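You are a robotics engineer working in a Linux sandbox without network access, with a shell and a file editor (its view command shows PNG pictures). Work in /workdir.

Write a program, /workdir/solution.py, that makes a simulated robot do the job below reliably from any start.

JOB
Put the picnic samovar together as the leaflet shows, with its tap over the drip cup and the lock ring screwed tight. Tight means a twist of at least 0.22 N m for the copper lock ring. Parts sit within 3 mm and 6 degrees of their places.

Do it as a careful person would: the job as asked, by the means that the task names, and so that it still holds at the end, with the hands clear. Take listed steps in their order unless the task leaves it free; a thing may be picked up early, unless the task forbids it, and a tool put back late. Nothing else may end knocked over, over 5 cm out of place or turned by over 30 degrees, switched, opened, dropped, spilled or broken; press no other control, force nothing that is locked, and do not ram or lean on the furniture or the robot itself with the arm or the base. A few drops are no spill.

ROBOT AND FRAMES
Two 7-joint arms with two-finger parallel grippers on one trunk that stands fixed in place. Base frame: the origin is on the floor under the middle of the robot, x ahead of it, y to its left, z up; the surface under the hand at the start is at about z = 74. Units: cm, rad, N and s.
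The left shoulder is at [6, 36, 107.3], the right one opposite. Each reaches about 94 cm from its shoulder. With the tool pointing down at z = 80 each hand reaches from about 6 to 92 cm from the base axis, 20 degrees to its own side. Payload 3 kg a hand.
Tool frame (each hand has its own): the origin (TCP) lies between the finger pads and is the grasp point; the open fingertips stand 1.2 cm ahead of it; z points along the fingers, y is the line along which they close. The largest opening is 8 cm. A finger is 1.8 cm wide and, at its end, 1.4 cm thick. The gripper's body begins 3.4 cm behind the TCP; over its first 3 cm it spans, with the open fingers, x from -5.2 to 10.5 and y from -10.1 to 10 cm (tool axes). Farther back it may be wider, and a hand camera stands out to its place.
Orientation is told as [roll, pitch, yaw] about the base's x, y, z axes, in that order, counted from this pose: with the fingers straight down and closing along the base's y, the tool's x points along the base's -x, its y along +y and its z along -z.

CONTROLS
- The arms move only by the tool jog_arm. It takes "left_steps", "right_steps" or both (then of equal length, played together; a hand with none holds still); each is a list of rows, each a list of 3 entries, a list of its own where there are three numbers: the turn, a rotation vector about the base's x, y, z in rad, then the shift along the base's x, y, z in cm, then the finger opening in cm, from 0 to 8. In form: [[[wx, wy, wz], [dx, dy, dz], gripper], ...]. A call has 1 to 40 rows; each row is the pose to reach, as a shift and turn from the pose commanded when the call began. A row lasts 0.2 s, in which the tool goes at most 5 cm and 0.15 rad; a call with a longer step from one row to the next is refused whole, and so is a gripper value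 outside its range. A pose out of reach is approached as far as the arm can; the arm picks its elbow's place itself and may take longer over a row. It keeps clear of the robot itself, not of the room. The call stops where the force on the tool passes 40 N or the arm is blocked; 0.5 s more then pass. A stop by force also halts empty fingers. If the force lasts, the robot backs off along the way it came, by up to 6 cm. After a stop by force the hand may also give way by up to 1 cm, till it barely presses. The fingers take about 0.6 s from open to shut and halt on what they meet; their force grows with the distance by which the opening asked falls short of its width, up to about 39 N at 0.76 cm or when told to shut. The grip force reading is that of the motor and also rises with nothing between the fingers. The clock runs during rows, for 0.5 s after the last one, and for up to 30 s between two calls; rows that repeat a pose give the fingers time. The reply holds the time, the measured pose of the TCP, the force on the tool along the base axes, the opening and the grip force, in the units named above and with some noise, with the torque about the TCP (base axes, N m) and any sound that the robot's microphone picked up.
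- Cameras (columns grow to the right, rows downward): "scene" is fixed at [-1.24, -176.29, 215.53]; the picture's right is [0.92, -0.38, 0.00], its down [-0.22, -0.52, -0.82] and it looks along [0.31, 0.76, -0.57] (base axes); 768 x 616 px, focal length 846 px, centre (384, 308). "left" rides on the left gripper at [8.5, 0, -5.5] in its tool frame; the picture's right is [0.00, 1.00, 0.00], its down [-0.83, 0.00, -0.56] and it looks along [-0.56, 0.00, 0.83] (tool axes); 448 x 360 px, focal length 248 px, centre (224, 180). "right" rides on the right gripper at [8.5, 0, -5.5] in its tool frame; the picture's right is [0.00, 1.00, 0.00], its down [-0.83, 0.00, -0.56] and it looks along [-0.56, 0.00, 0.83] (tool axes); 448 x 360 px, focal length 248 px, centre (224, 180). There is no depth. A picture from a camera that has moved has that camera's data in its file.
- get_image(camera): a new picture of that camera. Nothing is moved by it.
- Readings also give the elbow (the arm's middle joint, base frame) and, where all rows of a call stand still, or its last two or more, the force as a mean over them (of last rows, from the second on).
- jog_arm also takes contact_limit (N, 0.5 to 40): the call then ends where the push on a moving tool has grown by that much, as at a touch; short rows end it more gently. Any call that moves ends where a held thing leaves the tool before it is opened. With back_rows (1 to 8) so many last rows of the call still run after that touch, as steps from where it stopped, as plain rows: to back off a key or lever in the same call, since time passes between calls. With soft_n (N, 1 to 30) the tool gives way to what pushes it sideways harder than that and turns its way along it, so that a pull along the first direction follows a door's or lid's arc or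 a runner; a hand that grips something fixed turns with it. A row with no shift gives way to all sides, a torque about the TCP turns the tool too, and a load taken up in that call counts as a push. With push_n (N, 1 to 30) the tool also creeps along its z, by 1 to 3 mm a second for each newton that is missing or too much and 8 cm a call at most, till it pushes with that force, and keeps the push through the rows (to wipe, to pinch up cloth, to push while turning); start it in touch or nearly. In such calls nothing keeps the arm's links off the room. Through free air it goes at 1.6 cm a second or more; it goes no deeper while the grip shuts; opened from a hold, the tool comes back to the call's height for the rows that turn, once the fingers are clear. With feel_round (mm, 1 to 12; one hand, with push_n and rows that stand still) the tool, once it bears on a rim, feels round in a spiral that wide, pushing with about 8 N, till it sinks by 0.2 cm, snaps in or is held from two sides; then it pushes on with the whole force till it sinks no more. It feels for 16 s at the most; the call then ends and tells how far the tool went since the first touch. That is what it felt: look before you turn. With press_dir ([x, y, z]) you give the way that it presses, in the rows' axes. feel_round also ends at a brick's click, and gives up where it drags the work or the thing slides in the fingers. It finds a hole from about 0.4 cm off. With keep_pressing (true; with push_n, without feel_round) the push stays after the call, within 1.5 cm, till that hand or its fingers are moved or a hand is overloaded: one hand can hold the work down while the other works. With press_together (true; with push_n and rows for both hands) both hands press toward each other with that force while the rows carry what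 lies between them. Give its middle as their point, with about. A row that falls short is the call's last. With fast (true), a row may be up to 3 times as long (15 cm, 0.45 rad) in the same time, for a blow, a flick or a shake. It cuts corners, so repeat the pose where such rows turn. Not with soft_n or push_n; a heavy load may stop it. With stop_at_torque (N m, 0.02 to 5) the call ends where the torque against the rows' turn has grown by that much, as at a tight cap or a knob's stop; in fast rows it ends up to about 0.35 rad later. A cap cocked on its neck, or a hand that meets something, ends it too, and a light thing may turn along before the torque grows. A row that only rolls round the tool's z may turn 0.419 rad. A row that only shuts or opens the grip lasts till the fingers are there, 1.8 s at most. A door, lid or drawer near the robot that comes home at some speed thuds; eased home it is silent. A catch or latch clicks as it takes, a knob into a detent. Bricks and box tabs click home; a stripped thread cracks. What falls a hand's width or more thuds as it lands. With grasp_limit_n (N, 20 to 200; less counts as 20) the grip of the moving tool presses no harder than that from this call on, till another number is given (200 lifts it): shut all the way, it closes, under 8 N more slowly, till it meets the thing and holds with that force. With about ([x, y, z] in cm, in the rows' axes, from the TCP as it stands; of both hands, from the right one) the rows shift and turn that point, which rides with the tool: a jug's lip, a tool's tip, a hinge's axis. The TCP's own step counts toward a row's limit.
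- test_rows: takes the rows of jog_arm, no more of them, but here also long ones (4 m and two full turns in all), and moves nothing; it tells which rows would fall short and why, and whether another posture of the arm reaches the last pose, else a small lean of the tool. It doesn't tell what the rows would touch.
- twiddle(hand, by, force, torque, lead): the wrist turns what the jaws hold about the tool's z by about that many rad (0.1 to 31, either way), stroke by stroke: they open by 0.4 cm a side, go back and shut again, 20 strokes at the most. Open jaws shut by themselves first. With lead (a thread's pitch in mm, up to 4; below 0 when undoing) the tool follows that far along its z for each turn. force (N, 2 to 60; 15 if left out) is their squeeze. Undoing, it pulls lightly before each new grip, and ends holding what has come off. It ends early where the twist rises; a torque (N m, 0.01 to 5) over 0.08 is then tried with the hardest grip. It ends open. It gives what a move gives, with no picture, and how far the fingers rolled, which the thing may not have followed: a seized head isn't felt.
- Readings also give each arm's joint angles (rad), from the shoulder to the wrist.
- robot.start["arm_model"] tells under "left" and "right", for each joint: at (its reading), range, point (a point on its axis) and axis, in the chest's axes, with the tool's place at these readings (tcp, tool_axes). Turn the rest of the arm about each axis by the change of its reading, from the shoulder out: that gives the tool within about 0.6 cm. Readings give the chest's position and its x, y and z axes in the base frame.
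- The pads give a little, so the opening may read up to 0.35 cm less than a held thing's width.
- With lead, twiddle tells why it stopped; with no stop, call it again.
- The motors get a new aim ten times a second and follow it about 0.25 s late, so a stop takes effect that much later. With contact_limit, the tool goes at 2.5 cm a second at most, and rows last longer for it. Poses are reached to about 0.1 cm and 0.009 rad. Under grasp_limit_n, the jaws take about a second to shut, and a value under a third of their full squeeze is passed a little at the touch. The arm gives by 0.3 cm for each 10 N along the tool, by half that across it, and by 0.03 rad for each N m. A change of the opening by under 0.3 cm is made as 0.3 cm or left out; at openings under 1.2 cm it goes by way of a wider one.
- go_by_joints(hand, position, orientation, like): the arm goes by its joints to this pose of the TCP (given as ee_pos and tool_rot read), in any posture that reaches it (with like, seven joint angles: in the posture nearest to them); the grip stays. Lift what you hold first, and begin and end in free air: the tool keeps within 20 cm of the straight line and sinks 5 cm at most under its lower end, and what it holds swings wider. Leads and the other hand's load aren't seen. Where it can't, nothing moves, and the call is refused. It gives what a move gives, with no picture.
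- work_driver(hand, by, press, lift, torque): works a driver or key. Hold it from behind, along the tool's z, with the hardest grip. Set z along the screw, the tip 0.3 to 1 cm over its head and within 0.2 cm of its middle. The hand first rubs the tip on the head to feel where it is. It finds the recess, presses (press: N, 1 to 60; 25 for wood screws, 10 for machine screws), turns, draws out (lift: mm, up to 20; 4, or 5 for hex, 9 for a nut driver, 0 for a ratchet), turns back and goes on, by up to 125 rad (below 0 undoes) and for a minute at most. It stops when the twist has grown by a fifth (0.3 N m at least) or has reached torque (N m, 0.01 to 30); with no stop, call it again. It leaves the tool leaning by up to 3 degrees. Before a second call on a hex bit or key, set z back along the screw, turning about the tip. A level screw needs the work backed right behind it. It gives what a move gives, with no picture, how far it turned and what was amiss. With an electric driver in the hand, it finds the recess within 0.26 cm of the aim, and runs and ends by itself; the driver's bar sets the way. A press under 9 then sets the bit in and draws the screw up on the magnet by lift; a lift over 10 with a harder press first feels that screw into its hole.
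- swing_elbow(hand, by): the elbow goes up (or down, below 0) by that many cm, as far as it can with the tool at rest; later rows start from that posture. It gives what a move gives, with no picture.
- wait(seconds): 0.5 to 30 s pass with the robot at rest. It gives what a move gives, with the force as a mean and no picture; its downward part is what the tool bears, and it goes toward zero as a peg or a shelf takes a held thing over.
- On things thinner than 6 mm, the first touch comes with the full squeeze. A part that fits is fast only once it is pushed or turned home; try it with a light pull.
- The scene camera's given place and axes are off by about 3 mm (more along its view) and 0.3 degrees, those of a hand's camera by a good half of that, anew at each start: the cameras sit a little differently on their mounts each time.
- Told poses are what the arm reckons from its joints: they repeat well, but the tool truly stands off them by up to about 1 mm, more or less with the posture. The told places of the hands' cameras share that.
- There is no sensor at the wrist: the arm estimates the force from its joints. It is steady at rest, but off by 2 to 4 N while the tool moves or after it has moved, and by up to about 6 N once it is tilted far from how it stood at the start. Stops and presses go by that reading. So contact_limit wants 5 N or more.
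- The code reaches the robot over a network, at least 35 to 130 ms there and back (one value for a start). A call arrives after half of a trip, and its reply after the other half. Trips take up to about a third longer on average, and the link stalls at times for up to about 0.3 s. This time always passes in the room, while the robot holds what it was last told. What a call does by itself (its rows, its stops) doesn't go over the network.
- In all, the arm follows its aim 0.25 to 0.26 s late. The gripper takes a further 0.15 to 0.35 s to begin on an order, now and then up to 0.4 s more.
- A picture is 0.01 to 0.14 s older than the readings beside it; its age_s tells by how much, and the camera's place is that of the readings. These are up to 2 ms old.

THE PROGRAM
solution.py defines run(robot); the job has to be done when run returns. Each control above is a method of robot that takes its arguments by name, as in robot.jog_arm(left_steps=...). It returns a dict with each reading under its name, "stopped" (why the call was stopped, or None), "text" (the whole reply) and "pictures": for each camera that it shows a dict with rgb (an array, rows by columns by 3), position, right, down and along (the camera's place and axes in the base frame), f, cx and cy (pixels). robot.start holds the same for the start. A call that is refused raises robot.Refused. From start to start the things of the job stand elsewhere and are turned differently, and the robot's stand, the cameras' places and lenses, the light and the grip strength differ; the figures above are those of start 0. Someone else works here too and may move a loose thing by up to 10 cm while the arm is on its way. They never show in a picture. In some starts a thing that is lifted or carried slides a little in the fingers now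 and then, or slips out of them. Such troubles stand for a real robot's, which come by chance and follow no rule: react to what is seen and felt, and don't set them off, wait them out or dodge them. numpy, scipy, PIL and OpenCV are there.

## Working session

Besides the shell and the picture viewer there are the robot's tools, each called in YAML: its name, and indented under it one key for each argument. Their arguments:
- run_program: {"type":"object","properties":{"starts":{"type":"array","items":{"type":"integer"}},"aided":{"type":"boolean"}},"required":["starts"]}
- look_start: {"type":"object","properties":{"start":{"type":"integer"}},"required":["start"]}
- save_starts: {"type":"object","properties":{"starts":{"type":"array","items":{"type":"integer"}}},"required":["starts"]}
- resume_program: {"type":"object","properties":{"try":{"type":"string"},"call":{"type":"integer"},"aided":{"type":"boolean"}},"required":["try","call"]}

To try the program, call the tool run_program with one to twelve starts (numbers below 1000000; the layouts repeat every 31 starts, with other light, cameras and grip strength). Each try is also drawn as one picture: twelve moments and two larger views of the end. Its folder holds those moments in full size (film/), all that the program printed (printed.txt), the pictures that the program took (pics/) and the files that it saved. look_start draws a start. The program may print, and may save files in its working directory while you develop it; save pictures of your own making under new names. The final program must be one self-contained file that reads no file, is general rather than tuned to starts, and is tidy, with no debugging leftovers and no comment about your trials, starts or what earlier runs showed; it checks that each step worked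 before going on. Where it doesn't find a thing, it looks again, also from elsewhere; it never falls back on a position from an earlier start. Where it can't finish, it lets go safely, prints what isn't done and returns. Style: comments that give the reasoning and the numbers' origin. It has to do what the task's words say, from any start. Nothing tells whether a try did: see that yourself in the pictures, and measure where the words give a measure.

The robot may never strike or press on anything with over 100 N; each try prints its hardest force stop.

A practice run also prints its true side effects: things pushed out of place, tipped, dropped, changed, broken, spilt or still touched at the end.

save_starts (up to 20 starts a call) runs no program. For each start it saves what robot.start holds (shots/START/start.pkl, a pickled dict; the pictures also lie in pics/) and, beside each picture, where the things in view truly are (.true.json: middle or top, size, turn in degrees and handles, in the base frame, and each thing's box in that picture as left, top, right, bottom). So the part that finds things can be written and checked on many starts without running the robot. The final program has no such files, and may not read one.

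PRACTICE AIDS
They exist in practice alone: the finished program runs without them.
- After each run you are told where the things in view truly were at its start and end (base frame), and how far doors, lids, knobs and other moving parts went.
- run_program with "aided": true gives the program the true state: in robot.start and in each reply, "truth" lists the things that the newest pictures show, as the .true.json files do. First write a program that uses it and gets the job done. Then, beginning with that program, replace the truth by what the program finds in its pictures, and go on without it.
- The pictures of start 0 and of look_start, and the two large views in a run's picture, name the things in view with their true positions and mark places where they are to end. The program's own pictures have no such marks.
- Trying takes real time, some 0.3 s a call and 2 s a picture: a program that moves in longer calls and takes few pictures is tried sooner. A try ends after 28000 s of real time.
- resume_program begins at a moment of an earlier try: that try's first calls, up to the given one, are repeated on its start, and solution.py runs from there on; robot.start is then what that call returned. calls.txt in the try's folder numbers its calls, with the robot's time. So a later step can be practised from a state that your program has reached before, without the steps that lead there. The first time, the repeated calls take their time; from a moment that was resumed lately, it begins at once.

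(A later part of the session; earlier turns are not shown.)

run_program:
  starts: [6,14,16,10,34,35,38,39,40,42,43,49]
  aided: true

```text
start 6: the program ran to its end; ended at 911 s after 704 calls; force stops 0; side effects: none; picture: runs/030_start6/film.png
truly, at the start (base frame, cm): samovar foot middle [77.3, -12.2, 77.0], turned -74.0 degrees; ash drawer middle [69.5, -34.6, 75.6], turned -95.0 degrees; samovar tank middle [81.5, 28.2, 82.5], turned -88.0 degrees; iron grate middle [77.9, 15.5, 76.0], turned -88.0 degrees; samovar ring lid middle [87.1, -46.6, 75.9], turned -95.0 degrees; tap key middle [68.9, 15.1, 77.2], turned -88.0 degrees; brass drip cup middle [68.2, 22.1, 75.9], turned -88.0 degrees; samovar crown middle [76.9, -47.8, 76.1], turned -95.0 degrees; blue china cover middle [68.5, -46.6, 76.1], turned -95.0 degrees; blue china pot middle [82.6, -34.0, 77.5], turned -95.0 degrees; copper lock ring middle [67.5, 30.6, 75.2], turned -88.0 degrees; samovar tank tray middle [78.6, 24.0, 74.9], turned -88.0 degrees; china teapot tray middle [79.1, -39.9, 74.7], turned -95.0 degrees
truly, at the end (base frame, cm): samovar foot middle [71.1, -2.7, 77.0], turned -81.0 degrees; ash drawer middle [75.6, -4.2, 75.4], turned -81.0 degrees; samovar tank middle [72.6, -2.4, 87.1], turned -80.0 degrees; samovar ring lid middle [75.5, -2.0, 91.2], turned -55.0 degrees; tap key middle [67.0, -3.3, 84.4], turned 101.0 degrees; brass drip cup middle [64.6, -3.8, 75.7], turned -93.0 degrees; samovar crown middle [75.5, -2.0, 95.2], turned -10.0 degrees; blue china cover middle [75.4, -2.1, 102.6], turned -55.0 degrees; blue china pot middle [75.4, -1.8, 98.8], turned -80.0 degrees; copper lock ring middle [75.4, -1.9, 93.1], turned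 -129.0 degrees
forced drop key
the key slipped out of the fingers; trying again
forced drop pot
the pot slipped out of the fingers; trying again
calls 704 time 910.5 pictures 124

start 14: the program ran to its end; ended at 1166 s after 589 calls; force stops 0; side effects: none; picture: runs/030_start14/film.png
truly, at the start (base frame, cm): samovar foot middle [75.1, -9.5, 77.0], turned -102.0 degrees; ash drawer middle [65.1, -40.5, 75.6], turned -97.0 degrees; samovar tank middle [77.6, 22.8, 82.5], turned -90.0 degrees; iron grate middle [73.4, 10.3, 76.0], turned -90.0 degrees; samovar ring lid middle [82.2, -53.2, 75.9], turned -97.0 degrees; tap key middle [64.4, 10.4, 77.2], turned -90.0 degrees; brass drip cup middle [64.0, 17.4, 75.9], turned -90.0 degrees; samovar crown middle [72.0, -54.0, 76.1], turned -97.0 degrees; blue china cover middle [63.6, -52.5, 76.1], turned -97.0 degrees; blue china pot middle [78.2, -40.4, 77.5], turned -97.0 degrees; copper lock ring middle [63.7, 25.9, 75.2], turned -90.0 degrees; samovar tank tray middle [74.5, 18.8, 74.9], turned -90.0 degrees
truly, at the end (base frame, cm): samovar foot middle [68.8, -3.3, 77.0], turned -102.0 degrees; ash drawer middle [72.5, -6.2, 75.4], turned -102.0 degrees; samovar tank middle [70.3, -3.7, 87.1], turned -102.0 degrees; samovar ring lid middle [82.2, -53.2, 75.9], turned -97.0 degrees; brass drip cup middle [62.3, -1.9, 75.7], turned -103.0 degrees; samovar crown middle [72.0, -54.0, 76.1], turned -97.0 degrees; blue china cover middle [63.6, -52.5, 76.1], turned -97.0 degrees; blue china pot middle [78.2, -40.4, 77.5], turned -97.0 degrees; copper lock ring middle [63.7, 25.9, 75.2], turned -90.0 degrees; china teapot tray middle [74.5, -46.2, 74.7], turned -97.0 degrees
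the foot slipped out of the fingers; trying again
forced drop key
the key slipped out of the fingers; trying again
the key is nowhere to be seen; trying again
the key is nowhere to be seen; trying again
the key is nowhere to be seen; trying again
the key is nowhere to be seen; trying again
the key is nowhere to be seen; giving up
Not done: the key is nowhere to be seen
calls 589 time 1166.1 pictures 160

start 16: the program ran to its end; ended at 849 s after 486 calls; force stops 0; side effects: none; picture: runs/030_start16/film.png
truly, at the start (base frame, cm): samovar foot middle [80.3, -3.3, 77.0], turned -103.0 degrees; ash drawer middle [66.8, -22.9, 75.6], turned -93.0 degrees; samovar tank middle [77.9, 38.0, 82.5], turned -85.0 degrees; iron grate middle [74.9, 25.2, 76.0], turned -85.0 degrees; samovar ring lid middle [84.7, -34.5, 75.9], turned -93.0 degrees; tap key middle [66.0, 24.4, 77.2], turned -85.0 degrees; brass drip cup middle [64.9, 31.3, 75.9], turned -85.0 degrees; samovar crown middle [74.6, -35.9, 76.1], turned -93.0 degrees; blue china cover middle [66.1, -34.9, 76.1], turned -93.0 degrees; blue china pot middle [79.9, -22.0, 77.5], turned -93.0 degrees; copper lock ring middle [63.8, 39.8, 75.2], turned -85.0 degrees; china teapot tray middle [76.5, -28.0, 74.7], turned -93.0 degrees; samovar tank tray middle [75.2, 33.8, 74.9], turned -85.0 degrees
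truly, at the end (base frame, cm): samovar foot middle [70.1, 5.6, 77.0], turned -102.0 degrees; ash drawer middle [73.8, 2.5, 75.4], turned -102.0 degrees; samovar tank middle [71.5, 5.2, 87.1], turned -103.0 degrees; samovar ring lid middle [74.4, 4.5, 91.2], turned -34.0 degrees; tap key middle [66.1, 6.4, 84.4], turned -67.0 degrees; brass drip cup middle [63.7, 7.0, 75.7], turned -82.0 degrees; samovar crown middle [74.6, -35.9, 76.1], turned -93.0 degrees; blue china cover middle [66.1, -34.9, 76.1], turned -93.0 degrees; blue china pot middle [79.8, -22.0, 77.5], turned -94.0 degrees; copper lock ring middle [74.4, 4.5, 93.1], turned -116.0 degrees; samovar tank tray middle [75.2, 33.8, 74.9], turned -85.0 degrees; china teapot tray middle [76.5, -28.0, 74.7], turned -93.0 degrees
forced drop key
the key slipped out of the fingers; trying again
the lid is not where it was; trying again
the ring slipped out of the fingers; trying again
the key is not to be seen in its seat; trying again
the key is not to be seen in its seat; trying again
the key is not to be seen in its seat; trying again
the key is not to be seen in its seat; trying again
the key is not to be seen in its seat; trying again
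the key is not to be seen in its seat; giving up
Not done: the key is not to be seen in its seat
calls 486 time 848.8 pictures 112

start 10: the program ran to its end; ended at 2087 s after 1188 calls; force stops 0; side effects: picnic samovar crown on the floor; picnic samovar pot on the floor; picture: runs/030_start10/film.png
truly, at the start (base frame, cm): samovar foot middle [76.3, 1.7, 77.0], turned -60.0 degrees; ash drawer middle [69.1, -24.3, 75.6], turned -83.0 degrees; samovar tank middle [83.0, 36.0, 82.5], turned -97.0 degrees; iron grate middle [77.3, 24.1, 76.0], turned -97.0 degrees; samovar ring lid middle [88.7, -32.6, 75.9], turned -83.0 degrees; tap key middle [68.4, 25.3, 77.2], turned -97.0 degrees; brass drip cup middle [68.8, 32.3, 75.9], turned -97.0 degrees; samovar crown middle [79.0, -35.8, 76.1], turned -83.0 degrees; blue china cover middle [70.5, -36.3, 76.1], turned -83.0 degrees; blue china pot middle [81.8, -21.1, 77.5], turned -83.0 degrees; copper lock ring middle [69.6, 40.8, 75.2], turned -97.0 degrees; china teapot tray middle [79.6, -27.7, 74.7], turned -83.0 degrees; samovar tank tray middle [79.4, 32.4, 74.9], turned -97.0 degrees
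truly, at the end (base frame, cm): samovar foot middle [70.0, 5.2, 77.0], turned -88.0 degrees; ash drawer middle [74.2, 3.1, 75.4], turned -89.0 degrees; samovar tank middle [71.4, 5.1, 87.1], turned -88.0 degrees; samovar ring lid middle [74.3, 5.2, 91.2], turned -56.0 degrees; tap key middle [65.8, 4.9, 84.4], turned -88.0 degrees; brass drip cup middle [63.3, 4.9, 75.7], turned -155.0 degrees; blue china cover middle [70.5, -36.3, 76.1], turned -83.0 degrees; copper lock ring middle [74.3, 5.2, 93.1], turned -132.0 degrees
the foot slipped out of the fingers; trying again
forced drop drawer
the drawer slipped out of the fingers; trying again
forced drop tank
the tank slipped out of the fingers; trying again
the tank has shifted in the fingers; trying again
forced drop lid
the lid slipped out of the fingers; trying again
the pot slipped out of the fingers; trying again
the pot is nowhere to be seen; trying again
the pot slipped out of the fingers; trying again
the pot is nowhere to be seen; trying again
the pot is nowhere to be seen; trying again
the pot is nowhere to be seen; giving up
Not done: the pot is nowhere to be seen
calls 1188 time 2086.8 pictures 270

start 34: the program ran to its end; ended at 1092 s after 572 calls; force stops 0; side effects: none; picture: runs/030_start34/film.png
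truly, at the start (base frame, cm): samovar foot middle [79.9, 2.2, 77.0], turned -108.0 degrees; ash drawer middle [64.5, -28.9, 75.6], turned -91.0 degrees; samovar tank middle [76.3, 31.7, 82.5], turned -88.0 degrees; iron grate middle [72.8, 19.0, 76.0], turned -88.0 degrees; samovar ring lid middle [82.9, -39.7, 75.9], turned -91.0 degrees; tap key middle [63.8, 18.7, 77.2], turned -88.0 degrees; brass drip cup middle [63.0, 25.6, 75.9], turned -88.0 degrees; samovar crown middle [72.9, -41.6, 76.1], turned -91.0 degrees; blue china cover middle [64.4, -41.0, 76.1], turned -91.0 degrees; blue china pot middle [77.5, -27.4, 77.5], turned -91.0 degrees; copper lock ring middle [62.3, 34.1, 75.2], turned -88.0 degrees; samovar tank tray middle [73.4, 27.6, 74.9], turned -88.0 degrees; china teapot tray middle [74.5, -33.6, 74.7], turned -91.0 degrees
truly, at the end (base frame, cm): samovar foot middle [72.1, 1.6, 77.0], turned -101.0 degrees; ash drawer middle [75.8, -1.3, 75.4], turned -101.0 degrees; samovar tank middle [73.4, 1.3, 87.1], turned -102.0 degrees; samovar ring lid middle [82.9, -39.7, 75.9], turned -91.0 degrees; tap key middle [65.9, 2.7, 76.4], turned -117.0 degrees; brass drip cup middle [65.6, 2.9, 75.7], turned -77.0 degrees; samovar crown middle [72.9, -41.6, 76.1], turned -91.0 degrees; blue china cover middle [64.4, -41.0, 76.1], turned -91.0 degrees; blue china pot middle [77.5, -27.4, 77.5], turned -91.0 degrees; copper lock ring middle [62.3, 34.1, 75.2], turned -88.0 degrees; china teapot tray middle [74.5, -33.6, 74.7], turned -91.0 degrees; samovar tank tray middle [73.4, 27.6, 74.9], turned -88.0 degrees
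forced drop key
the key slipped out of the fingers; trying again
the key is nowhere to be seen; trying again
the key is nowhere to be seen; trying again
the key is nowhere to be seen; trying again
the key is nowhere to be seen; trying again
the key is nowhere to be seen; giving up
Not done: the key is nowhere to be seen
calls 572 time 1091.8 pictures 154

start 35: the program ran to its end; ended at 1018 s after 595 calls; force stops 0; side effects: none; picture: runs/030_start35/film.png
truly, at the start (base frame, cm): samovar foot middle [69.7, -4.3, 77.0], turned -91.0 degrees; ash drawer middle [64.5, -28.5, 75.6], turned -92.0 degrees; samovar tank middle [76.7, 32.5, 82.5], turned -92.0 degrees; iron grate middle [72.1, 20.2, 76.0], turned -92.0 degrees; samovar ring lid middle [82.7, -39.6, 75.9], turned -92.0 degrees; tap key middle [63.1, 20.5, 77.2], turned -92.0 degrees; brass drip cup middle [62.9, 27.5, 75.9], turned -92.0 degrees; samovar crown middle [72.6, -41.3, 76.1], turned -92.0 degrees; blue china cover middle [64.1, -40.6, 76.1], turned -92.0 degrees; blue china pot middle [77.5, -27.2, 77.5], turned -92.0 degrees; copper lock ring middle [63.0, 36.0, 75.2], turned -92.0 degrees; samovar tank tray middle [73.5, 28.6, 74.9], turned -92.0 degrees; china teapot tray middle [74.3, -33.4, 74.7], turned -92.0 degrees
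truly, at the end (base frame, cm): samovar foot middle [69.6, -1.1, 77.0], turned -97.0 degrees; ash drawer middle [73.5, -3.8, 75.4], turned -97.0 degrees; samovar tank middle [70.9, -1.3, 87.1], turned -98.0 degrees; samovar ring lid middle [73.8, -1.7, 91.2], turned -58.0 degrees; tap key middle [65.4, -0.5, 84.4], turned -98.0 degrees; brass drip cup middle [62.9, -0.4, 75.7], turned -172.0 degrees; samovar crown middle [73.7, -1.8, 95.2], turned -10.0 degrees; blue china cover middle [73.5, -1.9, 102.6], turned -69.0 degrees; blue china pot middle [73.6, -1.7, 98.8], turned -97.0 degrees; copper lock ring middle [73.8, -1.8, 93.1], turned -122.0 degrees; china teapot tray middle [74.3, -33.4, 74.7], turned -92.0 degrees
forced drop grate
the grate slipped out of the fingers; trying again
forced drop key
the key slipped out of the fingers; trying again
the key is not to be seen in its seat; trying again
the key is not to be seen in its seat; trying again
the key is not to be seen in its seat; trying again
the key is not to be seen in its seat; trying again
calls 595 time 1017.4 pictures 136

start 38: the program ran to its end; ended at 1071 s after 771 calls; force stops 0; side effects: none; picture: runs/030_start38/film.png
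truly, at the start (base frame, cm): samovar foot middle [80.9, 8.4, 77.0], turned -86.0 degrees; ash drawer middle [67.5, -26.4, 75.6], turned -89.0 degrees; samovar tank middle [81.7, 36.0, 82.5], turned -95.0 degrees; iron grate middle [76.5, 24.0, 76.0], turned -95.0 degrees; samovar ring lid middle [86.1, -36.7, 75.9], turned -89.0 degrees; tap key middle [67.6, 24.8, 77.2], turned -95.0 degrees; brass drip cup middle [67.7, 31.8, 75.9], turned -95.0 degrees; samovar crown middle [76.1, -38.8, 76.1], turned -89.0 degrees; blue china cover middle [67.6, -38.4, 76.1], turned -89.0 degrees; blue china pot middle [80.4, -24.5, 77.5], turned -89.0 degrees; copper lock ring middle [68.2, 40.3, 75.2], turned -95.0 degrees; samovar tank tray middle [78.3, 32.3, 74.9], turned -95.0 degrees
truly, at the end (base frame, cm): samovar foot middle [70.4, 4.6, 77.0], turned -92.0 degrees; ash drawer middle [74.7, 2.2, 75.4], turned -93.0 degrees; samovar tank middle [71.8, 4.4, 87.1], turned -91.0 degrees; samovar ring lid middle [74.6, 4.3, 91.2], turned -46.0 degrees; tap key middle [66.2, 4.6, 84.4], turned 89.0 degrees; brass drip cup middle [63.7, 4.8, 75.7], turned -157.0 degrees; samovar crown middle [74.8, 4.4, 95.2], turned 0.0 degrees; blue china cover middle [74.7, 4.4, 102.6], turned -51.0 degrees; blue china pot middle [74.8, 4.5, 98.8], turned -90.0 degrees; copper lock ring middle [74.7, 4.4, 93.1], turned -143.0 degrees; china teapot tray middle [77.5, -30.8, 74.7], turned -89.0 degrees
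forced drop key
the key slipped out of the fingers; trying again
the ring is not where it was; trying again
forced drop ring
the ring slipped out of the fingers; trying again
calls 771 time 1071.2 pictures 144

start 39: the program ran to its end; ended at 780 s after 679 calls; force stops 0; side effects: none; picture: runs/030_start39/film.png
truly, at the start (base frame, cm): samovar foot middle [68.7, 3.7, 77.0], turned -77.0 degrees; ash drawer middle [66.7, -22.4, 75.6], turned -93.0 degrees; samovar tank middle [77.5, 42.3, 82.5], turned -95.0 degrees; iron grate middle [72.4, 30.2, 76.0], turned -95.0 degrees; samovar ring lid middle [84.6, -34.0, 75.9], turned -93.0 degrees; tap key middle [63.4, 30.9, 77.2], turned -95.0 degrees; brass drip cup middle [63.5, 37.9, 75.9], turned -95.0 degrees; samovar crown middle [74.5, -35.4, 76.1], turned -93.0 degrees; blue china cover middle [66.0, -34.4, 76.1], turned -93.0 degrees; blue china pot middle [79.8, -21.5, 77.5], turned -93.0 degrees; copper lock ring middle [63.9, 46.4, 75.2], turned -95.0 degrees; china teapot tray middle [76.4, -27.5, 74.7], turned -93.0 degrees; samovar tank tray middle [74.1, 38.5, 74.9], turned -95.0 degrees
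truly, at the end (base frame, cm): samovar foot middle [68.5, 4.8, 77.0], turned -91.0 degrees; ash drawer middle [72.6, 2.6, 75.4], turned -91.0 degrees; samovar tank middle [70.0, 4.7, 87.1], turned -91.0 degrees; samovar ring lid middle [84.6, -34.0, 75.9], turned -93.0 degrees; tap key middle [60.8, 28.5, 75.3], turned -104.0 degrees; brass drip cup middle [61.9, 4.8, 75.7], turned -106.0 degrees; samovar crown middle [74.5, -35.4, 76.1], turned -93.0 degrees; blue china cover middle [66.0, -34.4, 76.1], turned -93.0 degrees; blue china pot middle [79.8, -21.5, 77.5], turned -93.0 degrees; copper lock ring middle [63.9, 46.4, 75.2], turned -95.0 degrees; samovar tank tray middle [74.1, 38.5, 74.9], turned -95.0 degrees
forced drop cup
the cup slipped out of the fingers; trying again
forced drop key
the key slipped out of the fingers; trying again
neither hand can take the key where it lies; trying again
neither hand can take the key where it lies; trying again
neither hand can take the key where it lies; trying again
neither hand can take the key where it lies; trying again
neither hand can take the key where it lies; giving up
Not done: neither hand can take the key where it lies
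calls 679 time 779.5 pictures 97

start 40: the program ran to its end; ended at 1179 s after 669 calls; force stops 0; side effects: none; picture: runs/030_start40/film.png
truly, at the start (base frame, cm): samovar foot middle [74.4, 1.3, 77.0], turned -106.0 degrees; ash drawer middle [63.9, -30.5, 75.6], turned -95.0 degrees; samovar tank middle [76.9, 32.2, 82.5], turned -84.0 degrees; iron grate middle [74.1, 19.3, 76.0], turned -84.0 degrees; samovar ring lid middle [81.3, -42.8, 75.9], turned -95.0 degrees; tap key middle [65.1, 18.4, 77.2], turned -84.0 degrees; brass drip cup middle [63.9, 25.3, 75.9], turned -84.0 degrees; samovar crown middle [71.2, -43.8, 76.1], turned -95.0 degrees; blue china cover middle [62.8, -42.5, 76.1], turned -95.0 degrees; blue china pot middle [77.0, -30.1, 77.5], turned -95.0 degrees; copper lock ring middle [62.8, 33.8, 75.2], turned -84.0 degrees; samovar tank tray middle [74.2, 27.9, 74.9], turned -84.0 degrees; china teapot tray middle [73.4, -36.0, 74.7], turned -95.0 degrees
truly, at the end (base frame, cm): samovar foot middle [71.4, 1.4, 77.0], turned -106.0 degrees; ash drawer middle [74.7, -1.8, 75.4], turned -107.0 degrees; samovar tank middle [72.8, 1.1, 87.1], turned -106.0 degrees; samovar ring lid middle [75.6, 0.3, 91.2], turned -49.0 degrees; tap key middle [67.4, 2.6, 84.4], turned -108.0 degrees; brass drip cup middle [64.9, 3.3, 75.7], turned -86.0 degrees; samovar crown middle [75.7, 0.3, 95.2], turned -66.0 degrees; blue china cover middle [75.6, 0.3, 102.6], turned -67.0 degrees; blue china pot middle [75.7, 0.5, 98.8], turned -106.0 degrees; copper lock ring middle [75.6, 0.3, 93.1], turned -113.0 degrees; samovar tank tray middle [74.2, 27.9, 74.9], turned -84.0 degrees; china teapot tray middle [73.4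, -36.0, 74.7], turned -95.0 degrees
forced drop drawer
the drawer slipped out of the fingers; trying again
the lid slipped out of the fingers; trying again
the fingers missed the lid; trying again
the fingers missed the lid; trying again
forced drop pot
the pot slipped out of the fingers; trying again
calls 669 time 1179.3 pictures 154

start 42: the program ran to its end; ended at 1019 s after 659 calls; force stops 0; side effects: none; picture: runs/030_start42/film.png
truly, at the start (base frame, cm): samovar foot middle [69.6, -5.1, 77.0], turned -115.0 degrees; ash drawer middle [63.1, -27.9, 75.6], turned -86.0 degrees; samovar tank middle [77.7, 29.1, 82.5], turned -91.0 degrees; iron grate middle [73.3, 16.7, 76.0], turned -91.0 degrees; samovar ring lid middle [82.2, -37.2, 75.9], turned -86.0 degrees; tap key middle [64.3, 16.9, 77.2], turned -91.0 degrees; brass drip cup middle [64.0, 24.0, 75.9], turned -91.0 degrees; samovar crown middle [72.4, -39.9, 76.1], turned -86.0 degrees; blue china cover middle [63.9, -39.9, 76.1], turned -86.0 degrees; blue china pot middle [76.0, -25.4, 77.5], turned -86.0 degrees; copper lock ring middle [63.9, 32.5, 75.2], turned -91.0 degrees; samovar tank tray middle [74.5, 25.2, 74.9], turned -91.0 degrees; china teapot tray middle [73.4, -31.8, 74.7], turned -86.0 degrees
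truly, at the end (base frame, cm): samovar foot middle [69.3, 1.5, 77.0], turned -101.0 degrees; ash drawer middle [72.9, -1.4, 75.4], turned -101.0 degrees; samovar tank middle [70.6, 1.1, 87.1], turned -100.0 degrees; samovar ring lid middle [73.6, 0.6, 91.2], turned -60.0 degrees; tap key middle [65.1, 2.1, 84.4], turned -99.0 degrees; brass drip cup middle [62.8, 2.7, 75.7], turned -91.0 degrees; samovar crown middle [73.6, 0.6, 95.2], turned -40.0 degrees; blue china cover middle [73.7, 0.6, 102.6], turned -47.0 degrees; blue china pot middle [73.7, 0.8, 98.8], turned -101.0 degrees; copper lock ring middle [73.5, 0.5, 93.1], turned -127.0 degrees; china teapot tray middle [73.4, -31.8, 74.7], turned -86.0 degrees; samovar tank tray middle [74.5, 25.2, 74.9], turned -91.0 degrees
the key slipped out of the fingers; trying again
forced drop lid
the lid slipped out of the fingers; trying again
forced drop crown
the crown slipped out of the fingers; trying again
calls 659 time 1018.9 pictures 138

start 43: the program ran to its end; ended at 820 s after 464 calls; force stops 0; side effects: none; picture: runs/030_start43/film.png
truly, at the start (base frame, cm): samovar foot middle [79.5, -6.9, 77.0], turned -103.0 degrees; ash drawer middle [65.8, -29.4, 75.6], turned -86.0 degrees; samovar tank middle [76.9, 27.4, 82.5], turned -94.0 degrees; iron grate middle [72.0, 15.2, 76.0], turned -94.0 degrees; samovar ring lid middle [85.1, -38.5, 75.9], turned -86.0 degrees; tap key middle [63.0, 15.7, 77.2], turned -94.0 degrees; brass drip cup middle [63.0, 22.7, 75.9], turned -94.0 degrees; samovar crown middle [75.2, -41.3, 76.1], turned -86.0 degrees; blue china cover middle [66.7, -41.4, 76.1], turned -86.0 degrees; blue china pot middle [78.7, -26.8, 77.5],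 turned -86.0 degrees; copper lock ring middle [63.2, 31.2, 75.2], turned -94.0 degrees; china teapot tray middle [76.1, -33.2, 74.7], turned -86.0 degrees; samovar tank tray middle [73.6, 23.6, 74.9], turned -94.0 degrees
truly, at the end (base frame, cm): samovar foot middle [70.6, 0.6, 77.0], turned -101.0 degrees; ash drawer middle [74.3, -2.4, 75.4], turned -102.0 degrees; samovar tank middle [72.0, 0.3, 87.1], turned -102.0 degrees; samovar ring lid middle [74.9, -0.3, 91.2], turned -55.0 degrees; tap key middle [66.5, 1.5, 84.4], turned -101.0 degrees; brass drip cup middle [64.1, 1.8, 75.7], turned -89.0 degrees; samovar crown middle [74.9, -0.3, 95.2], turned 7.0 degrees; blue china cover middle [74.7, -0.2, 102.6], turned -40.0 degrees; blue china pot middle [74.8, -0.1, 98.8], turned -101.0 degrees; copper lock ring middle [74.8, -0.3, 93.1], turned -138.0 degrees; samovar tank tray middle [73.6, 23.6, 74.9], turned -94.0 degrees; china teapot tray middle [76.1, -33.2, 74.7], turned -86.0 degrees
forced drop tank
the tank slipped out of the fingers; trying again
forced drop cover
the cover slipped out of the fingers; trying again
calls 464 time 819.6 pictures 104

start 49: the program ran to its end; ended at 773 s after 421 calls; force stops 0; side effects: none; picture: runs/030_start49/film.png
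truly, at the start (base frame, cm): samovar foot middle [75.3, -6.8, 77.0], turned -74.0 degrees; ash drawer middle [67.9, -30.5, 75.6], turned -90.0 degrees; samovar tank middle [82.4, 30.3, 82.5], turned -86.0 degrees; iron grate middle [79.2, 17.5, 76.0], turned -86.0 degrees; samovar ring lid middle [86.4, -41.0, 75.9], turned -90.0 degrees; tap key middle [70.2, 16.9, 77.2], turned -86.0 degrees; brass drip cup middle [69.3, 23.8, 75.9], turned -86.0 degrees; samovar crown middle [76.4, -43.0, 76.1], turned -90.0 degrees; blue china cover middle [67.9, -42.5, 76.1], turned -90.0 degrees; blue china pot middle [80.9, -28.8, 77.5], turned -90.0 degrees; copper lock ring middle [68.4, 32.3, 75.2], turned -86.0 degrees; samovar tank tray middle [79.6, 26.1, 74.9], turned -86.0 degrees; china teapot tray middle [77.9, -35.0, 74.7], turned -90.0 degrees
truly, at the end (base frame, cm): samovar foot middle [70.8, -2.7, 77.0], turned -96.0 degrees; ash drawer middle [74.7, -5.3, 75.4], turned -96.0 degrees; samovar tank middle [72.2, -2.9, 87.1], turned -94.0 degrees; samovar ring lid middle [75.1, -3.2, 91.2], turned -51.0 degrees; tap key middle [66.6, -2.5, 84.4], turned -95.0 degrees; brass drip cup middle [64.1, -2.1, 75.7], turned -91.0 degrees; samovar crown middle [75.1, -3.0, 95.2], turned -2.0 degrees; blue china cover middle [75.0, -3.0, 102.6], turned -57.0 degrees; blue china pot middle [75.1, -2.8, 98.8], turned -95.0 degrees; copper lock ring middle [75.1, -3.1, 93.1], turned -127.0 degrees
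forced drop grate
the grate slipped out of the fingers; trying again
forced drop pot
the pot slipped out of the fingers; trying again
calls 421 time 772.7 pictures 100
```

```bash
cd /workdir && grep -n "MISHAP\|PLAN\|STUDIED\|FORCED\|ASIDE\|CHECK_SEAT\|TWIST\|PUT\|SHIFT" runs/030_start10/log.txt | grep -v "PLAN.*none" | awk -F: '$1>1' | cut -c1-200 | awk '/TWIST/{f=1} f' | head -60
```

```text
1385:[745  1210] TWIST 0.04
1390:[749  1223] TWIST 0.43
1406:[759  1239] CHECK_SEAT tank off [-0.09 -0.1   0.  ] askew 0.5
1417:[766  1249] CHECK_SEAT key off [-0.01  0.06  0.  ] askew -1.3
1419:[766  1249] PLAN crown cost 1.5 right grasp [ 1.05 -0.1  -0.  ] w5.74 put [ 0.56 -0.1   0.  ] goal [74.29  5.19 93.7 ] h-28.0 t0.0
1437:[777  1267] PUT right 
1458:[787  1281] CHECK_SEAT crown off [-0.05  0.05  0.  ] askew 0.0
1460:[787  1281] PLAN pot cost 1.6 right grasp [ 0.63 -0.2  -0.  ] w4.45 put [ 0.56 -0.2  -0.  ] goal [74.07  5.33 95.9 ] h1.9 t0.0
1476:[796  1294] PUT right 
1479:[798  1299] MISHAP in put the pot slipped out of the fingers
1651:[887  1475] STUDIED pot NOT FOUND 204s TRUE (array([83.7 , 26.98, 74.6 ]), 0, 887)
1652:[887  1475] MISHAP in survey the pot is nowhere to be seen
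1714:[914  1527] STUDIED pot [83.74 27.   74.6 ] h84.2 t0.0 31s TRUE (array([83.7 , 26.98, 74.6 ]), 0, 914)
1716:[914  1527] PLAN pot cost 0.7 left grasp [0.42 0.   0.  ] w4.45 put [-1.01  0.    0.  ] goal [74.14  5.17 95.9 ] h2.3 t0.0
1732:[923  1551] PUT left 
1734:[924  1555] MISHAP in put the pot slipped out of the fingers
1903:[1010  1724] STUDIED pot NOT FOUND 147s TRUE (array([-73.26,  61.41,  -1.9 ]), 93, 1010)
1904:[1010  1724] MISHAP in survey the pot is nowhere to be seen
2073:[1096  1898] STUDIED pot NOT FOUND 147s TRUE (array([-73.26,  61.41,  -1.9 ]), 93, 1096)
2074:[1096  1898] MISHAP in survey the pot is nowhere to be seen
2243:[1182  2072] STUDIED pot NOT FOUND 142s TRUE (array([-73.26,  61.41,  -1.9 ]), 93, 1182)
2244:[1182  2072] MISHAP in survey the pot is nowhere to be seen
```

```bash
cd /workdir && for d in runs/030_*; do echo $d $(grep -h "TWIST" $d/log.txt | awk '{print $NF}') "|" $(grep -c "stop_at_torque" $d/log.txt); done
```

```text
runs/030_start10 0.04 0.43 | 6
runs/030_start14 | 0
runs/030_start16 0.44 | 6
runs/030_start34 | 0
runs/030_start35 0.52 | 6
runs/030_start38 0.53 | 6
runs/030_start39 | 0
runs/030_start40 0.41 | 6
runs/030_start42 0.01 0.01 -0.11 0.66 | 9
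runs/030_start43 0.2 0.29 0.57 | 8
runs/030_start49 0.63 | 6
runs/030_start6 0.55 | 6
```

```bash
cd /workdir && sed -n 1466,1484p runs/030_start10/log.txt | cut -c1-330; echo; sed -n 1716,1738p runs/030_start10/log.txt | cut -c1-330;  sed -n 1484,1652p runs/030_start10/log.txt | grep -v "jog_\|look" | cut -c1-150 | grep "pot\|STUDY\|crown" | head -60
```

```text
[791  1289]   jog_ r 10 {'contact_limit': 8} [81.77, -21.19, 82.5] [-0.002, -0.196, 0.602] F [0.8, -0.6, 0.8] w 6.38 0.1  
[792  1289]   look 163 right
[792  1289]     fit pot [163] s0.1 sup 0.67 sh 0.95 n386 [ 81.76 -21.24  74.59] h4.3 t0.0 d[-0.03 -0.04 -0.01] ERR [-0.06  0.06 -0.01] h-0.7 tt0
[793  1291]   jog_ r 4 {'contact_limit': 8} [81.76, -21.2, 81.1] [0.007, -0.201, 0.595] F [0.7, -0.6, 0.5] w 6.38 0.0  
[794  1291]   look 164 right
[794  1291]     fit pot [164] s0.1 sup 0.65 sh 0.90 n376 [ 81.79 -21.24  74.59] h4.0 t0.0 d[ 0.03  0.   -0.01] ERR [-0.03  0.06 -0.01] h-1.0 tt0
[794  1291]     watch pot:0.64/0.9
[795  1293]   jog_ r 3  [81.77, -21.21, 81.12] [0.007, -0.201, 0.595] F [1.0, -0.9, -0.2] w 4.42 40.1  
[796  1294]   jog_ r 3  [81.75, -21.21, 82.65] [0.007, -0.201, 0.595] F [1.0, -2.4, -2.4] w 4.42 40.3  
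[796  1294] WAY_OUT [0. 0. 0.]
[796  1294] PUT right 
[797  1298]   jog_ r 17  [74.12, 5.26, 106.88] [0.003, -0.203, 0.557] F [-0.6, -2.3, -0.5] w 3.42 0.0  
[798  1299]   jog_ r 2  [74.13, 5.36, 106.78] [0.003, -0.203, 0.557] F [0.3, -1.3, -0.9] w 2.63 0.0 stopped in row 1 (right hand): the held thing left the tool; the commanded pose is now the measured one 
[798  1299] MISHAP in put the pot slipped out of the fingers
[798  1299] FREE_HANDS
[799  1300]   jog_ l 2  [46.07, 40.08, 105.01] [-0.003, -0.002, 0.005] F [0.0, 1.1, 0.5] w 7.97 0.0  
[800  1301]   jog_ r 2  [74.13, 5.36, 106.79] [0.003, -0.203, 0.557] F [0.3, -1.2, -0.9] w 0.0 29.7  
[800  1301] SURVEY pot
[801  1304]   jog_ r 11  [59.91, -32.02, 104.05] [0.005, 0.002, -0.002] F [1.9, -1.7, 0.1] w 7.97 0.0  

[914  1527] PLAN pot cost 0.7 left grasp [0.42 0.   0.  ] w4.45 put [-1.01  0.    0.  ] goal [74.14  5.17 95.9 ] h2.3 t0.0
[915  1541]   jog_ l 6  [83.82, 26.95, 88.16] [0.0, 0.0, 0.421] F [0.2, 1.3, 0.1] w 6.36 0.1  
[916  1542]   jog_ l 2  [83.66, 27.04, 86.7] [0.0, 0.0, 0.424] F [0.0, 1.1, 0.1] w 6.36 0.0  
[917  1542]   look 195 left
[917  1542]     fit pot [195] s0.35 sup 0.64 sh 1.00 n390 [83.74 26.99 74.66] h84.2 t0.0 d[-0.   -0.01  0.06] ERR [0.04 0.01 0.06] h0.2 tt0
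[917  1542] GRASP pot  
[918  1545]   jog_ l 10 {'contact_limit': 8} [83.76, 27.03, 82.51] [-0.002, 0.0, 0.415] F [0.5, 1.5, 1.2] w 6.36 0.0  
[919  1545]   look 196 left
[919  1545]     fit pot [196] s0.1 sup 0.67 sh 1.00 n371 [83.74 27.   74.66] h84.2 t0.0 d[0.   0.01 0.06] ERR [0.04 0.02 0.06] h0.2 tt0
[920  1547]   jog_ l 5 {'contact_limit': 8} [83.73, 26.95, 81.04] [0.0, 0.0, 0.424] F [0.3, 1.6, 0.3] w 6.36 0.0  
[921  1547]   look 197 left
[921  1547]     fit pot [197] s0.1 sup 0.70 sh 1.00 n355 [83.75 27.03 74.66] h84.2 t0.0 d[0.   0.02 0.06] ERR [0.05 0.05 0.06] h0.2 tt0
[921  1547]     watch pot:0.70/1.0
[922  1550]   jog_ l 3  [83.73, 26.98, 81.05] [-0.002, 0.0, 0.424] F [-0.5, 1.8, 0.1] w 4.45 40.0  
[923  1551]   jog_ l 3  [83.75, 26.97, 82.52] [-0.002, 0.0, 0.424] F [-0.5, 1.3, -3.5] w 4.45 39.8  
[923  1551] WAY_OUT [0. 0. 0.]
[923  1551] PUT left 
[924  1555]   jog_ l 17  [74.14, 5.21, 106.77] [-0.003, -0.004, -1.003] F [-0.1, 2.4, 0.0] w 3.44 0.1 stopped in row 17 (left hand): the held thing left the tool; the commanded pose is now the measured one ['heard: thud']
[924  1555] MISHAP in put the pot slipped out of the fingers
[924  1555] FREE_HANDS
[925  1556]   jog_ l 2  [74.14, 5.2, 106.77] [-0.002, -0.003, -1.002] F [-0.1, 1.7, -0.2] w 0.0 27.9  ['heard: thud, thud, thud']
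[926  1557]   jog_ r 2  [45.92, -40.08, 105.05] [0.0, 0.0, 0.0] F [0.9, -0.7, 1.1] w 7.97 0.0  
[926  1557] SURVEY pot
[840  1365] STUDY pot
[850  1377]     fit pot [174, 175, 176] s0.25 sup 0.14 sh 0.10 n117 [74.27  5.37 74.05] h-1.9 t1.8 d[0.12 0.03 0.04] ERR [ -0.69  -2.24 -19.75] h-20.9
[850  1377]     fit pot [174, 175, 176] s0.25 sup 0.16 sh 0.36 n305 [72.32  6.91 74.49] h24.3 t19.1 d[ 0.57 -0.25  0.08] ERR [ -2.64  -0.7  -19.31] h5
[850  1377]     fit pot [174, 175, 176] s0.25 sup 0.21 sh 0.36 n220 [70.74  5.66 81.12] h73.5 t135.4 d[ 0.69 -0.03  0.03] ERR [ -4.23  -1.95 -12.68] h
[850  1377]     fit pot [174, 175, 176] s0.25 sup 0.22 sh 0.36 n324 [71.9   9.44 79.18] h-129.5 t92.1 d[-0.28 -0.02 -0.02] ERR [ -3.07   1.83 -14.62] 
[850  1377]     fit pot [174, 175, 176] s0.25 sup 0.29 sh 0.32 n287 [71.72  9.21 79.7 ] h58.1 t98.7 d[-0.21 -0.4  -0.07] ERR [ -3.25   1.6  -14.1 ] h3
[850  1377]     fit pot [174, 175, 176] s0.25 sup 0.26 sh 0.22 n126 [70.13  7.3  79.92] h101.5 t101.9 d[ 0.52 -0.1   0.06] ERR [ -4.84  -0.31 -13.88] 
[850  1377]     fit pot [174, 175, 176] s0.25 sup 0.19 sh 0.48 n487 [74.8   7.31 78.68] h-48.8 t75.0 d[ 0.05 -0.06  0.08] ERR [ -0.17  -0.3  -15.12] h
[850  1377]     fit pot [174, 175, 176] s0.25 sup 0.17 sh 0.54 n686 [74.89  4.88 78.69] h-19.6 t92.3 d[ 0.08 -0.11  0.14] ERR [ -0.08  -2.74 -15.11] h
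[850  1377]     fit pot [174, 175, 176] s0.25 sup 0.28 sh 0.35 n279 [73.9   4.88 79.43] h-28.5 t81.6 d[ 0.02 -0.17  0.32] ERR [ -1.07  -2.74 -14.37] h
[859  1398]     fit pot [177, 178, 179] s0.25 sup 0.14 sh 1.00 n1265 [80.59 65.14 73.55] h-0.4 t1.7 d[0.07 0.41 0.13] ERR [-3.11 38.16 -1.05] h-84.4 t
[859  1398]     fit pot [177, 178, 179] s0.25 sup 0.23 sh 1.00 n1201 [87.94 63.6  78.87] h114.6 t106.5 d[0.05 0.03 0.1 ] ERR [ 4.24 36.62  4.27] h30.6
[859  1398]     fit pot [177, 178, 179] s0.25 sup 0.23 sh 1.00 n1292 [85.32 69.08 78.08] h82.0 t81.3 d[-0.08  0.05 -0.05] ERR [ 1.62 42.1   3.48] h-2.
[859  1398]     fit pot [177, 178, 179] s0.25 sup 0.22 sh 1.00 n1160 [84.66 62.77 77.46] h118.3 t96.3 d[-0.22 -0.11 -0.2 ] ERR [ 0.96 35.79  2.86] h34
[859  1398]     fit pot [177, 178, 179] s0.25 sup 0.24 sh 1.00 n1206 [84.66 69.14 77.38] h-113.0 t74.6 d[-0.1   0.1  -0.09] ERR [ 0.97 42.16  2.78] h1
[859  1398]     fit pot [177, 178, 179] s0.25 sup 0.22 sh 1.00 n1122 [83.85 69.01 76.29] h67.8 t72.8 d[-0.04 -0.06  0.  ] ERR [ 0.15 42.03  1.69] h-16
[859  1398]     fit pot [177, 178, 179] s0.25 sup 0.26 sh 1.00 n1168 [81.82 68.94 76.58] h54.3 t79.0 d[-0.02 -0.05 -0.16] ERR [-1.88 41.96  1.98] h-29
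[859  1398]     fit pot [177, 178, 179] s0.25 sup 0.23 sh 1.00 n1118 [84.9  68.33 76.03] h54.0 t66.6 d[-0.07 -0.16 -0.27] ERR [ 1.2  41.35  1.43] h-30
[859  1398]     fit pot [177, 178, 179] s0.25 sup 0.27 sh 1.00 n1181 [84.01 68.98 77.53] h53.6 t83.5 d[-0.02  0.09  0.22] ERR [ 0.31 42.    2.93] h-30
[859  1398]     fit pot [177, 178, 179] s0.25 sup 0.26 sh 1.00 n1164 [83.69 69.32 78.62] h56.0 t83.6 d[ 0.1  -0.03  0.01] ERR [-0.01 42.34  4.02] h-28
[859  1398]     fit pot [177, 178, 179] s0.25 sup 0.25 sh 1.00 n1301 [83.12 69.13 78.32] h77.8 t81.1 d[ 0.07 -0.05  0.01] ERR [-0.58 42.15  3.72] h-6.
[859  1398]     fit pot [177, 178, 179] s0.25 sup 0.22 sh 1.00 n1136 [80.95 68.93 76.55] h52.7 t78.0 d[ 0.23  0.02 -0.01] ERR [-2.75 41.95  1.95] h-31
[859  1398]     fit pot [177, 178, 179] s0.25 sup 0.24 sh 1.00 n1167 [83.37 63.07 77.27] h126.0 t99.7 d[ 0.06 -0.06 -0.22] ERR [-0.33 36.09  2.67] h42
[859  1398]     fit pot [177, 178, 179] s0.25 sup 0.25 sh 1.00 n1225 [85.58 63.18 77.84] h110.7 t99.8 d[-0.13 -0.13 -0.3 ] ERR [ 1.88 36.2   3.24] h26
[859  1398]     fit pot [177, 178, 179] s0.25 sup 0.25 sh 1.00 n1159 [79.07 69.11 77.8 ] h44.4 t79.0 d[ 0.04 -0.05 -0.01] ERR [-4.63 42.13  3.2 ] h-39
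[859  1398]     fit pot [177, 178, 179] s0.25 sup 0.23 sh 1.00 n1185 [85.24 65.15 79.14] h-78.0 t106.1 d[-0.03 -0.01  0.02] ERR [ 1.54 38.17  4.54] h-
[859  1398]     fit pot [177, 178, 179] s0.25 sup 0.21 sh 1.00 n1346 [79.16 63.21 78.38] h72.1 t101.6 d[-0.06 -0.05  0.06] ERR [-4.54 36.23  3.78] h-1
[868  1423]     fit pot [180, 181, 182] s0.25 sup 0.13 sh 1.00 n1326 [91.36 64.59 73.4 ] h-0.6 t1.7 d[-0.16 -0.14 -0.02] ERR [ 7.66 37.61 -1.2 ] h-84.
[868  1423]     fit pot [180, 181, 182] s0.25 sup 0.23 sh 1.00 n1078 [95.75 64.04 77.13] h100.8 t73.3 d[-0.02 -0.03 -0.13] ERR [12.05 37.06  2.53] h16
[868  1423]     fit pot [180, 181, 182] s0.25 sup 0.23 sh 0.90 n1027 [92.54 71.97 80.58] h-95.2 t118.2 d[-0.07  0.08  0.03] ERR [ 8.84 44.99  5.98] h-
[868  1423]     fit pot [180, 181, 182] s0.25 sup 0.25 sh 1.00 n1266 [91.84 64.79 76.35] h-59.3 t71.1 d[-0.    0.18 -0.21] ERR [ 8.14 37.81  1.75] h-1
[868  1423]     fit pot [180, 181, 182] s0.25 sup 0.26 sh 1.00 n1058 [95.96 68.58 79.  ] h63.5 t94.5 d[ 0.03 -0.05  0.02] ERR [12.26 41.6   4.4 ] h-20
[868  1423]     fit pot [180, 181, 182] s0.25 sup 0.21 sh 1.00 n950 [97.72 63.23 78.33] h-18.8 t75.7 d[-0.08 -0.11  0.03] ERR [14.02 36.25  3.73] h-10
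[868  1423]     fit pot [180, 181, 182] s0.25 sup 0.24 sh 1.00 n1112 [90.47 69.95 76.6 ] h63.8 t75.2 d[-0.08  0.03 -0.23] ERR [ 6.77 42.97  2.  ] h-20
[868  1423]     fit pot [180, 181, 182] s0.25 sup 0.27 sh 1.00 n1061 [94.76 69.94 79.58] h-104.1 t118.0 d[ 0.28 -0.04  0.04] ERR [11.06 42.96  4.98] h
[868  1423]     fit pot [180, 181, 182] s0.25 sup 0.23 sh 1.00 n1311 [92.31 64.77 76.83] h-107.2 t60.8 d[0.04 0.04 0.02] ERR [ 8.62 37.79  2.23] h168.
[868  1423]     fit pot [180, 181, 182] s0.25 sup 0.23 sh 1.00 n1078 [95.75 64.04 77.13] h100.8 t73.3 d[-0.02 -0.03 -0.13] ERR [12.05 37.06  2.53] h16
[868  1423]     fit pot [180, 181, 182] s0.25 sup 0.23 sh 0.90 n1027 [92.54 71.97 80.58] h-95.2 t118.2 d[-0.07  0.08  0.03] ERR [ 8.84 44.99  5.98] h-
[868  1423]     fit pot [180, 181, 182] s0.25 sup 0.25 sh 1.00 n1266 [91.84 64.79 76.35] h-59.3 t71.1 d[-0.    0.18 -0.21] ERR [ 8.14 37.81  1.75] h-1
[868  1423]     fit pot [180, 181, 182] s0.25 sup 0.26 sh 1.00 n1058 [95.96 68.58 79.  ] h63.5 t94.5 d[ 0.03 -0.05  0.02] ERR [12.26 41.6   4.4 ] h-20
[868  1423]     fit pot [180, 181, 182] s0.25 sup 0.21 sh 1.00 n950 [97.72 63.23 78.33] h-18.8 t75.7 d[-0.08 -0.11  0.03] ERR [14.02 36.25  3.73] h-10
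[868  1423]     fit pot [180, 181, 182] s0.25 sup 0.24 sh 1.00 n1112 [90.47 69.95 76.6 ] h63.8 t75.2 d[-0.08  0.03 -0.23] ERR [ 6.77 42.97  2.  ] h-20
[868  1423]     fit pot [180, 181, 182] s0.25 sup 0.27 sh 1.00 n1061 [94.76 69.94 79.58] h-104.1 t118.0 d[ 0.28 -0.04  0.04] ERR [11.06 42.96  4.98] h
[868  1423]     fit pot [180, 181, 182] s0.25 sup 0.23 sh 1.00 n1311 [92.31 64.77 76.83] h-107.2 t60.8 d[0.04 0.04 0.02] ERR [ 8.62 37.79  2.23] h168.
[877  1448]     fit pot [183, 184, 185] s0.25 sup 0.12 sh 1.00 n1262 [70.89 62.55 73.24] h-0.7 t1.9 d[ 0.37 -0.18 -0.18] ERR [-12.81  35.57  -1.36] h-
[877  1448]     fit pot [183, 184, 185] s0.25 sup 0.28 sh 1.00 n1181 [74.19 62.78 77.1 ] h117.8 t95.7 d[-0.07 -0.09 -0.3 ] ERR [-9.5 35.8  2.5] h33.8 
[877  1448]     fit pot [183, 184, 185] s0.25 sup 0.23 sh 1.00 n1392 [75.84 68.63 79.24] h137.6 t82.9 d[-0.14  0.01 -0.12] ERR [-7.86 41.65  4.64] h53
[877  1448]     fit pot [183, 184, 185] s0.25 sup 0.25 sh 1.00 n1421 [76.8  68.63 78.25] h116.9 t89.0 d[-0.26 -0.01  0.05] ERR [-6.89 41.65  3.65] h32
[877  1448]     fit pot [183, 184, 185] s0.25 sup 0.25 sh 1.00 n1112 [73.61 68.7  77.63] h41.0 t83.1 d[-0.02  0.33 -0.16] ERR [-10.08  41.72   3.03] h
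[877  1448]     fit pot [183, 184, 185] s0.25 sup 0.22 sh 1.00 n1286 [69.38 68.81 78.67] h150.7 t86.5 d[0.1  0.04 0.16] ERR [-14.32  41.83   4.07] h66
[877  1448]     fit pot [183, 184, 185] s0.25 sup 0.23 sh 1.00 n1308 [70.19 65.16 75.07] h-71.6 t53.4 d[-0.05  0.06 -0.08] ERR [-13.51  38.18   0.47] 
[877  1448]     fit pot [183, 184, 185] s0.25 sup 0.24 sh 1.00 n1141 [73.53 62.86 78.89] h125.6 t92.2 d[-0.14 -0.04  0.04] ERR [-10.17  35.88   4.29] 
[877  1448]     fit pot [183, 184, 185] s0.25 sup 0.22 sh 1.00 n1393 [70.51 68.66 77.57] h-66.8 t86.7 d[-0.06 -0.07 -0.22] ERR [-13.19  41.69   2.97] 
[877  1448]     fit pot [183, 184, 185] s0.25 sup 0.24 sh 1.00 n1142 [77.58 70.07 76.87] h68.4 t72.6 d[-0.08 -0.13  0.11] ERR [-6.12 43.09  2.27] h-15
[877  1448]     fit pot [183, 184, 185] s0.25 sup 0.22 sh 1.00 n1149 [75.26 62.92 77.91] h106.3 t97.4 d[ 0.06  0.01 -0.01] ERR [-8.44 35.95  3.31] h22
[877  1448]     fit pot [183, 184, 185] s0.25 sup 0.24 sh 1.00 n1374 [73.22 68.7  78.89] h-40.6 t85.8 d[ 0.17 -0.06  0.09] ERR [-10.48  41.72   4.29] 
[877  1448]     fit pot [183, 184, 185] s0.25 sup 0.24 sh 1.00 n1224 [74.32 70.46 78.02] h180.0 t70.9 d[ 0.08 -0.09 -0.1 ] ERR [-9.38 43.49  3.42] h96
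[877  1448]     fit pot [183, 184, 185] s0.25 sup 0.26 sh 1.00 n1238 [74.3  70.61 78.36] h-114.1 t116.2 d[ 0.23  0.07 -0.07] ERR [-9.4  43.63  3.76] h
[877  1448]     fit pot [183, 184, 185] s0.25 sup 0.23 sh 1.00 n1415 [73.88 68.74 77.4 ] h121.6 t84.7 d[-0.03  0.23 -0.09] ERR [-9.82 41.76  2.8 ] h37
[877  1448]     fit pot [183, 184, 185] s0.25 sup 0.27 sh 1.00 n1193 [74.77 65.17 76.07] h-54.4 t59.8 d[-0.12 -0.11 -0.06] ERR [-8.93 38.19  1.47] h-1
```

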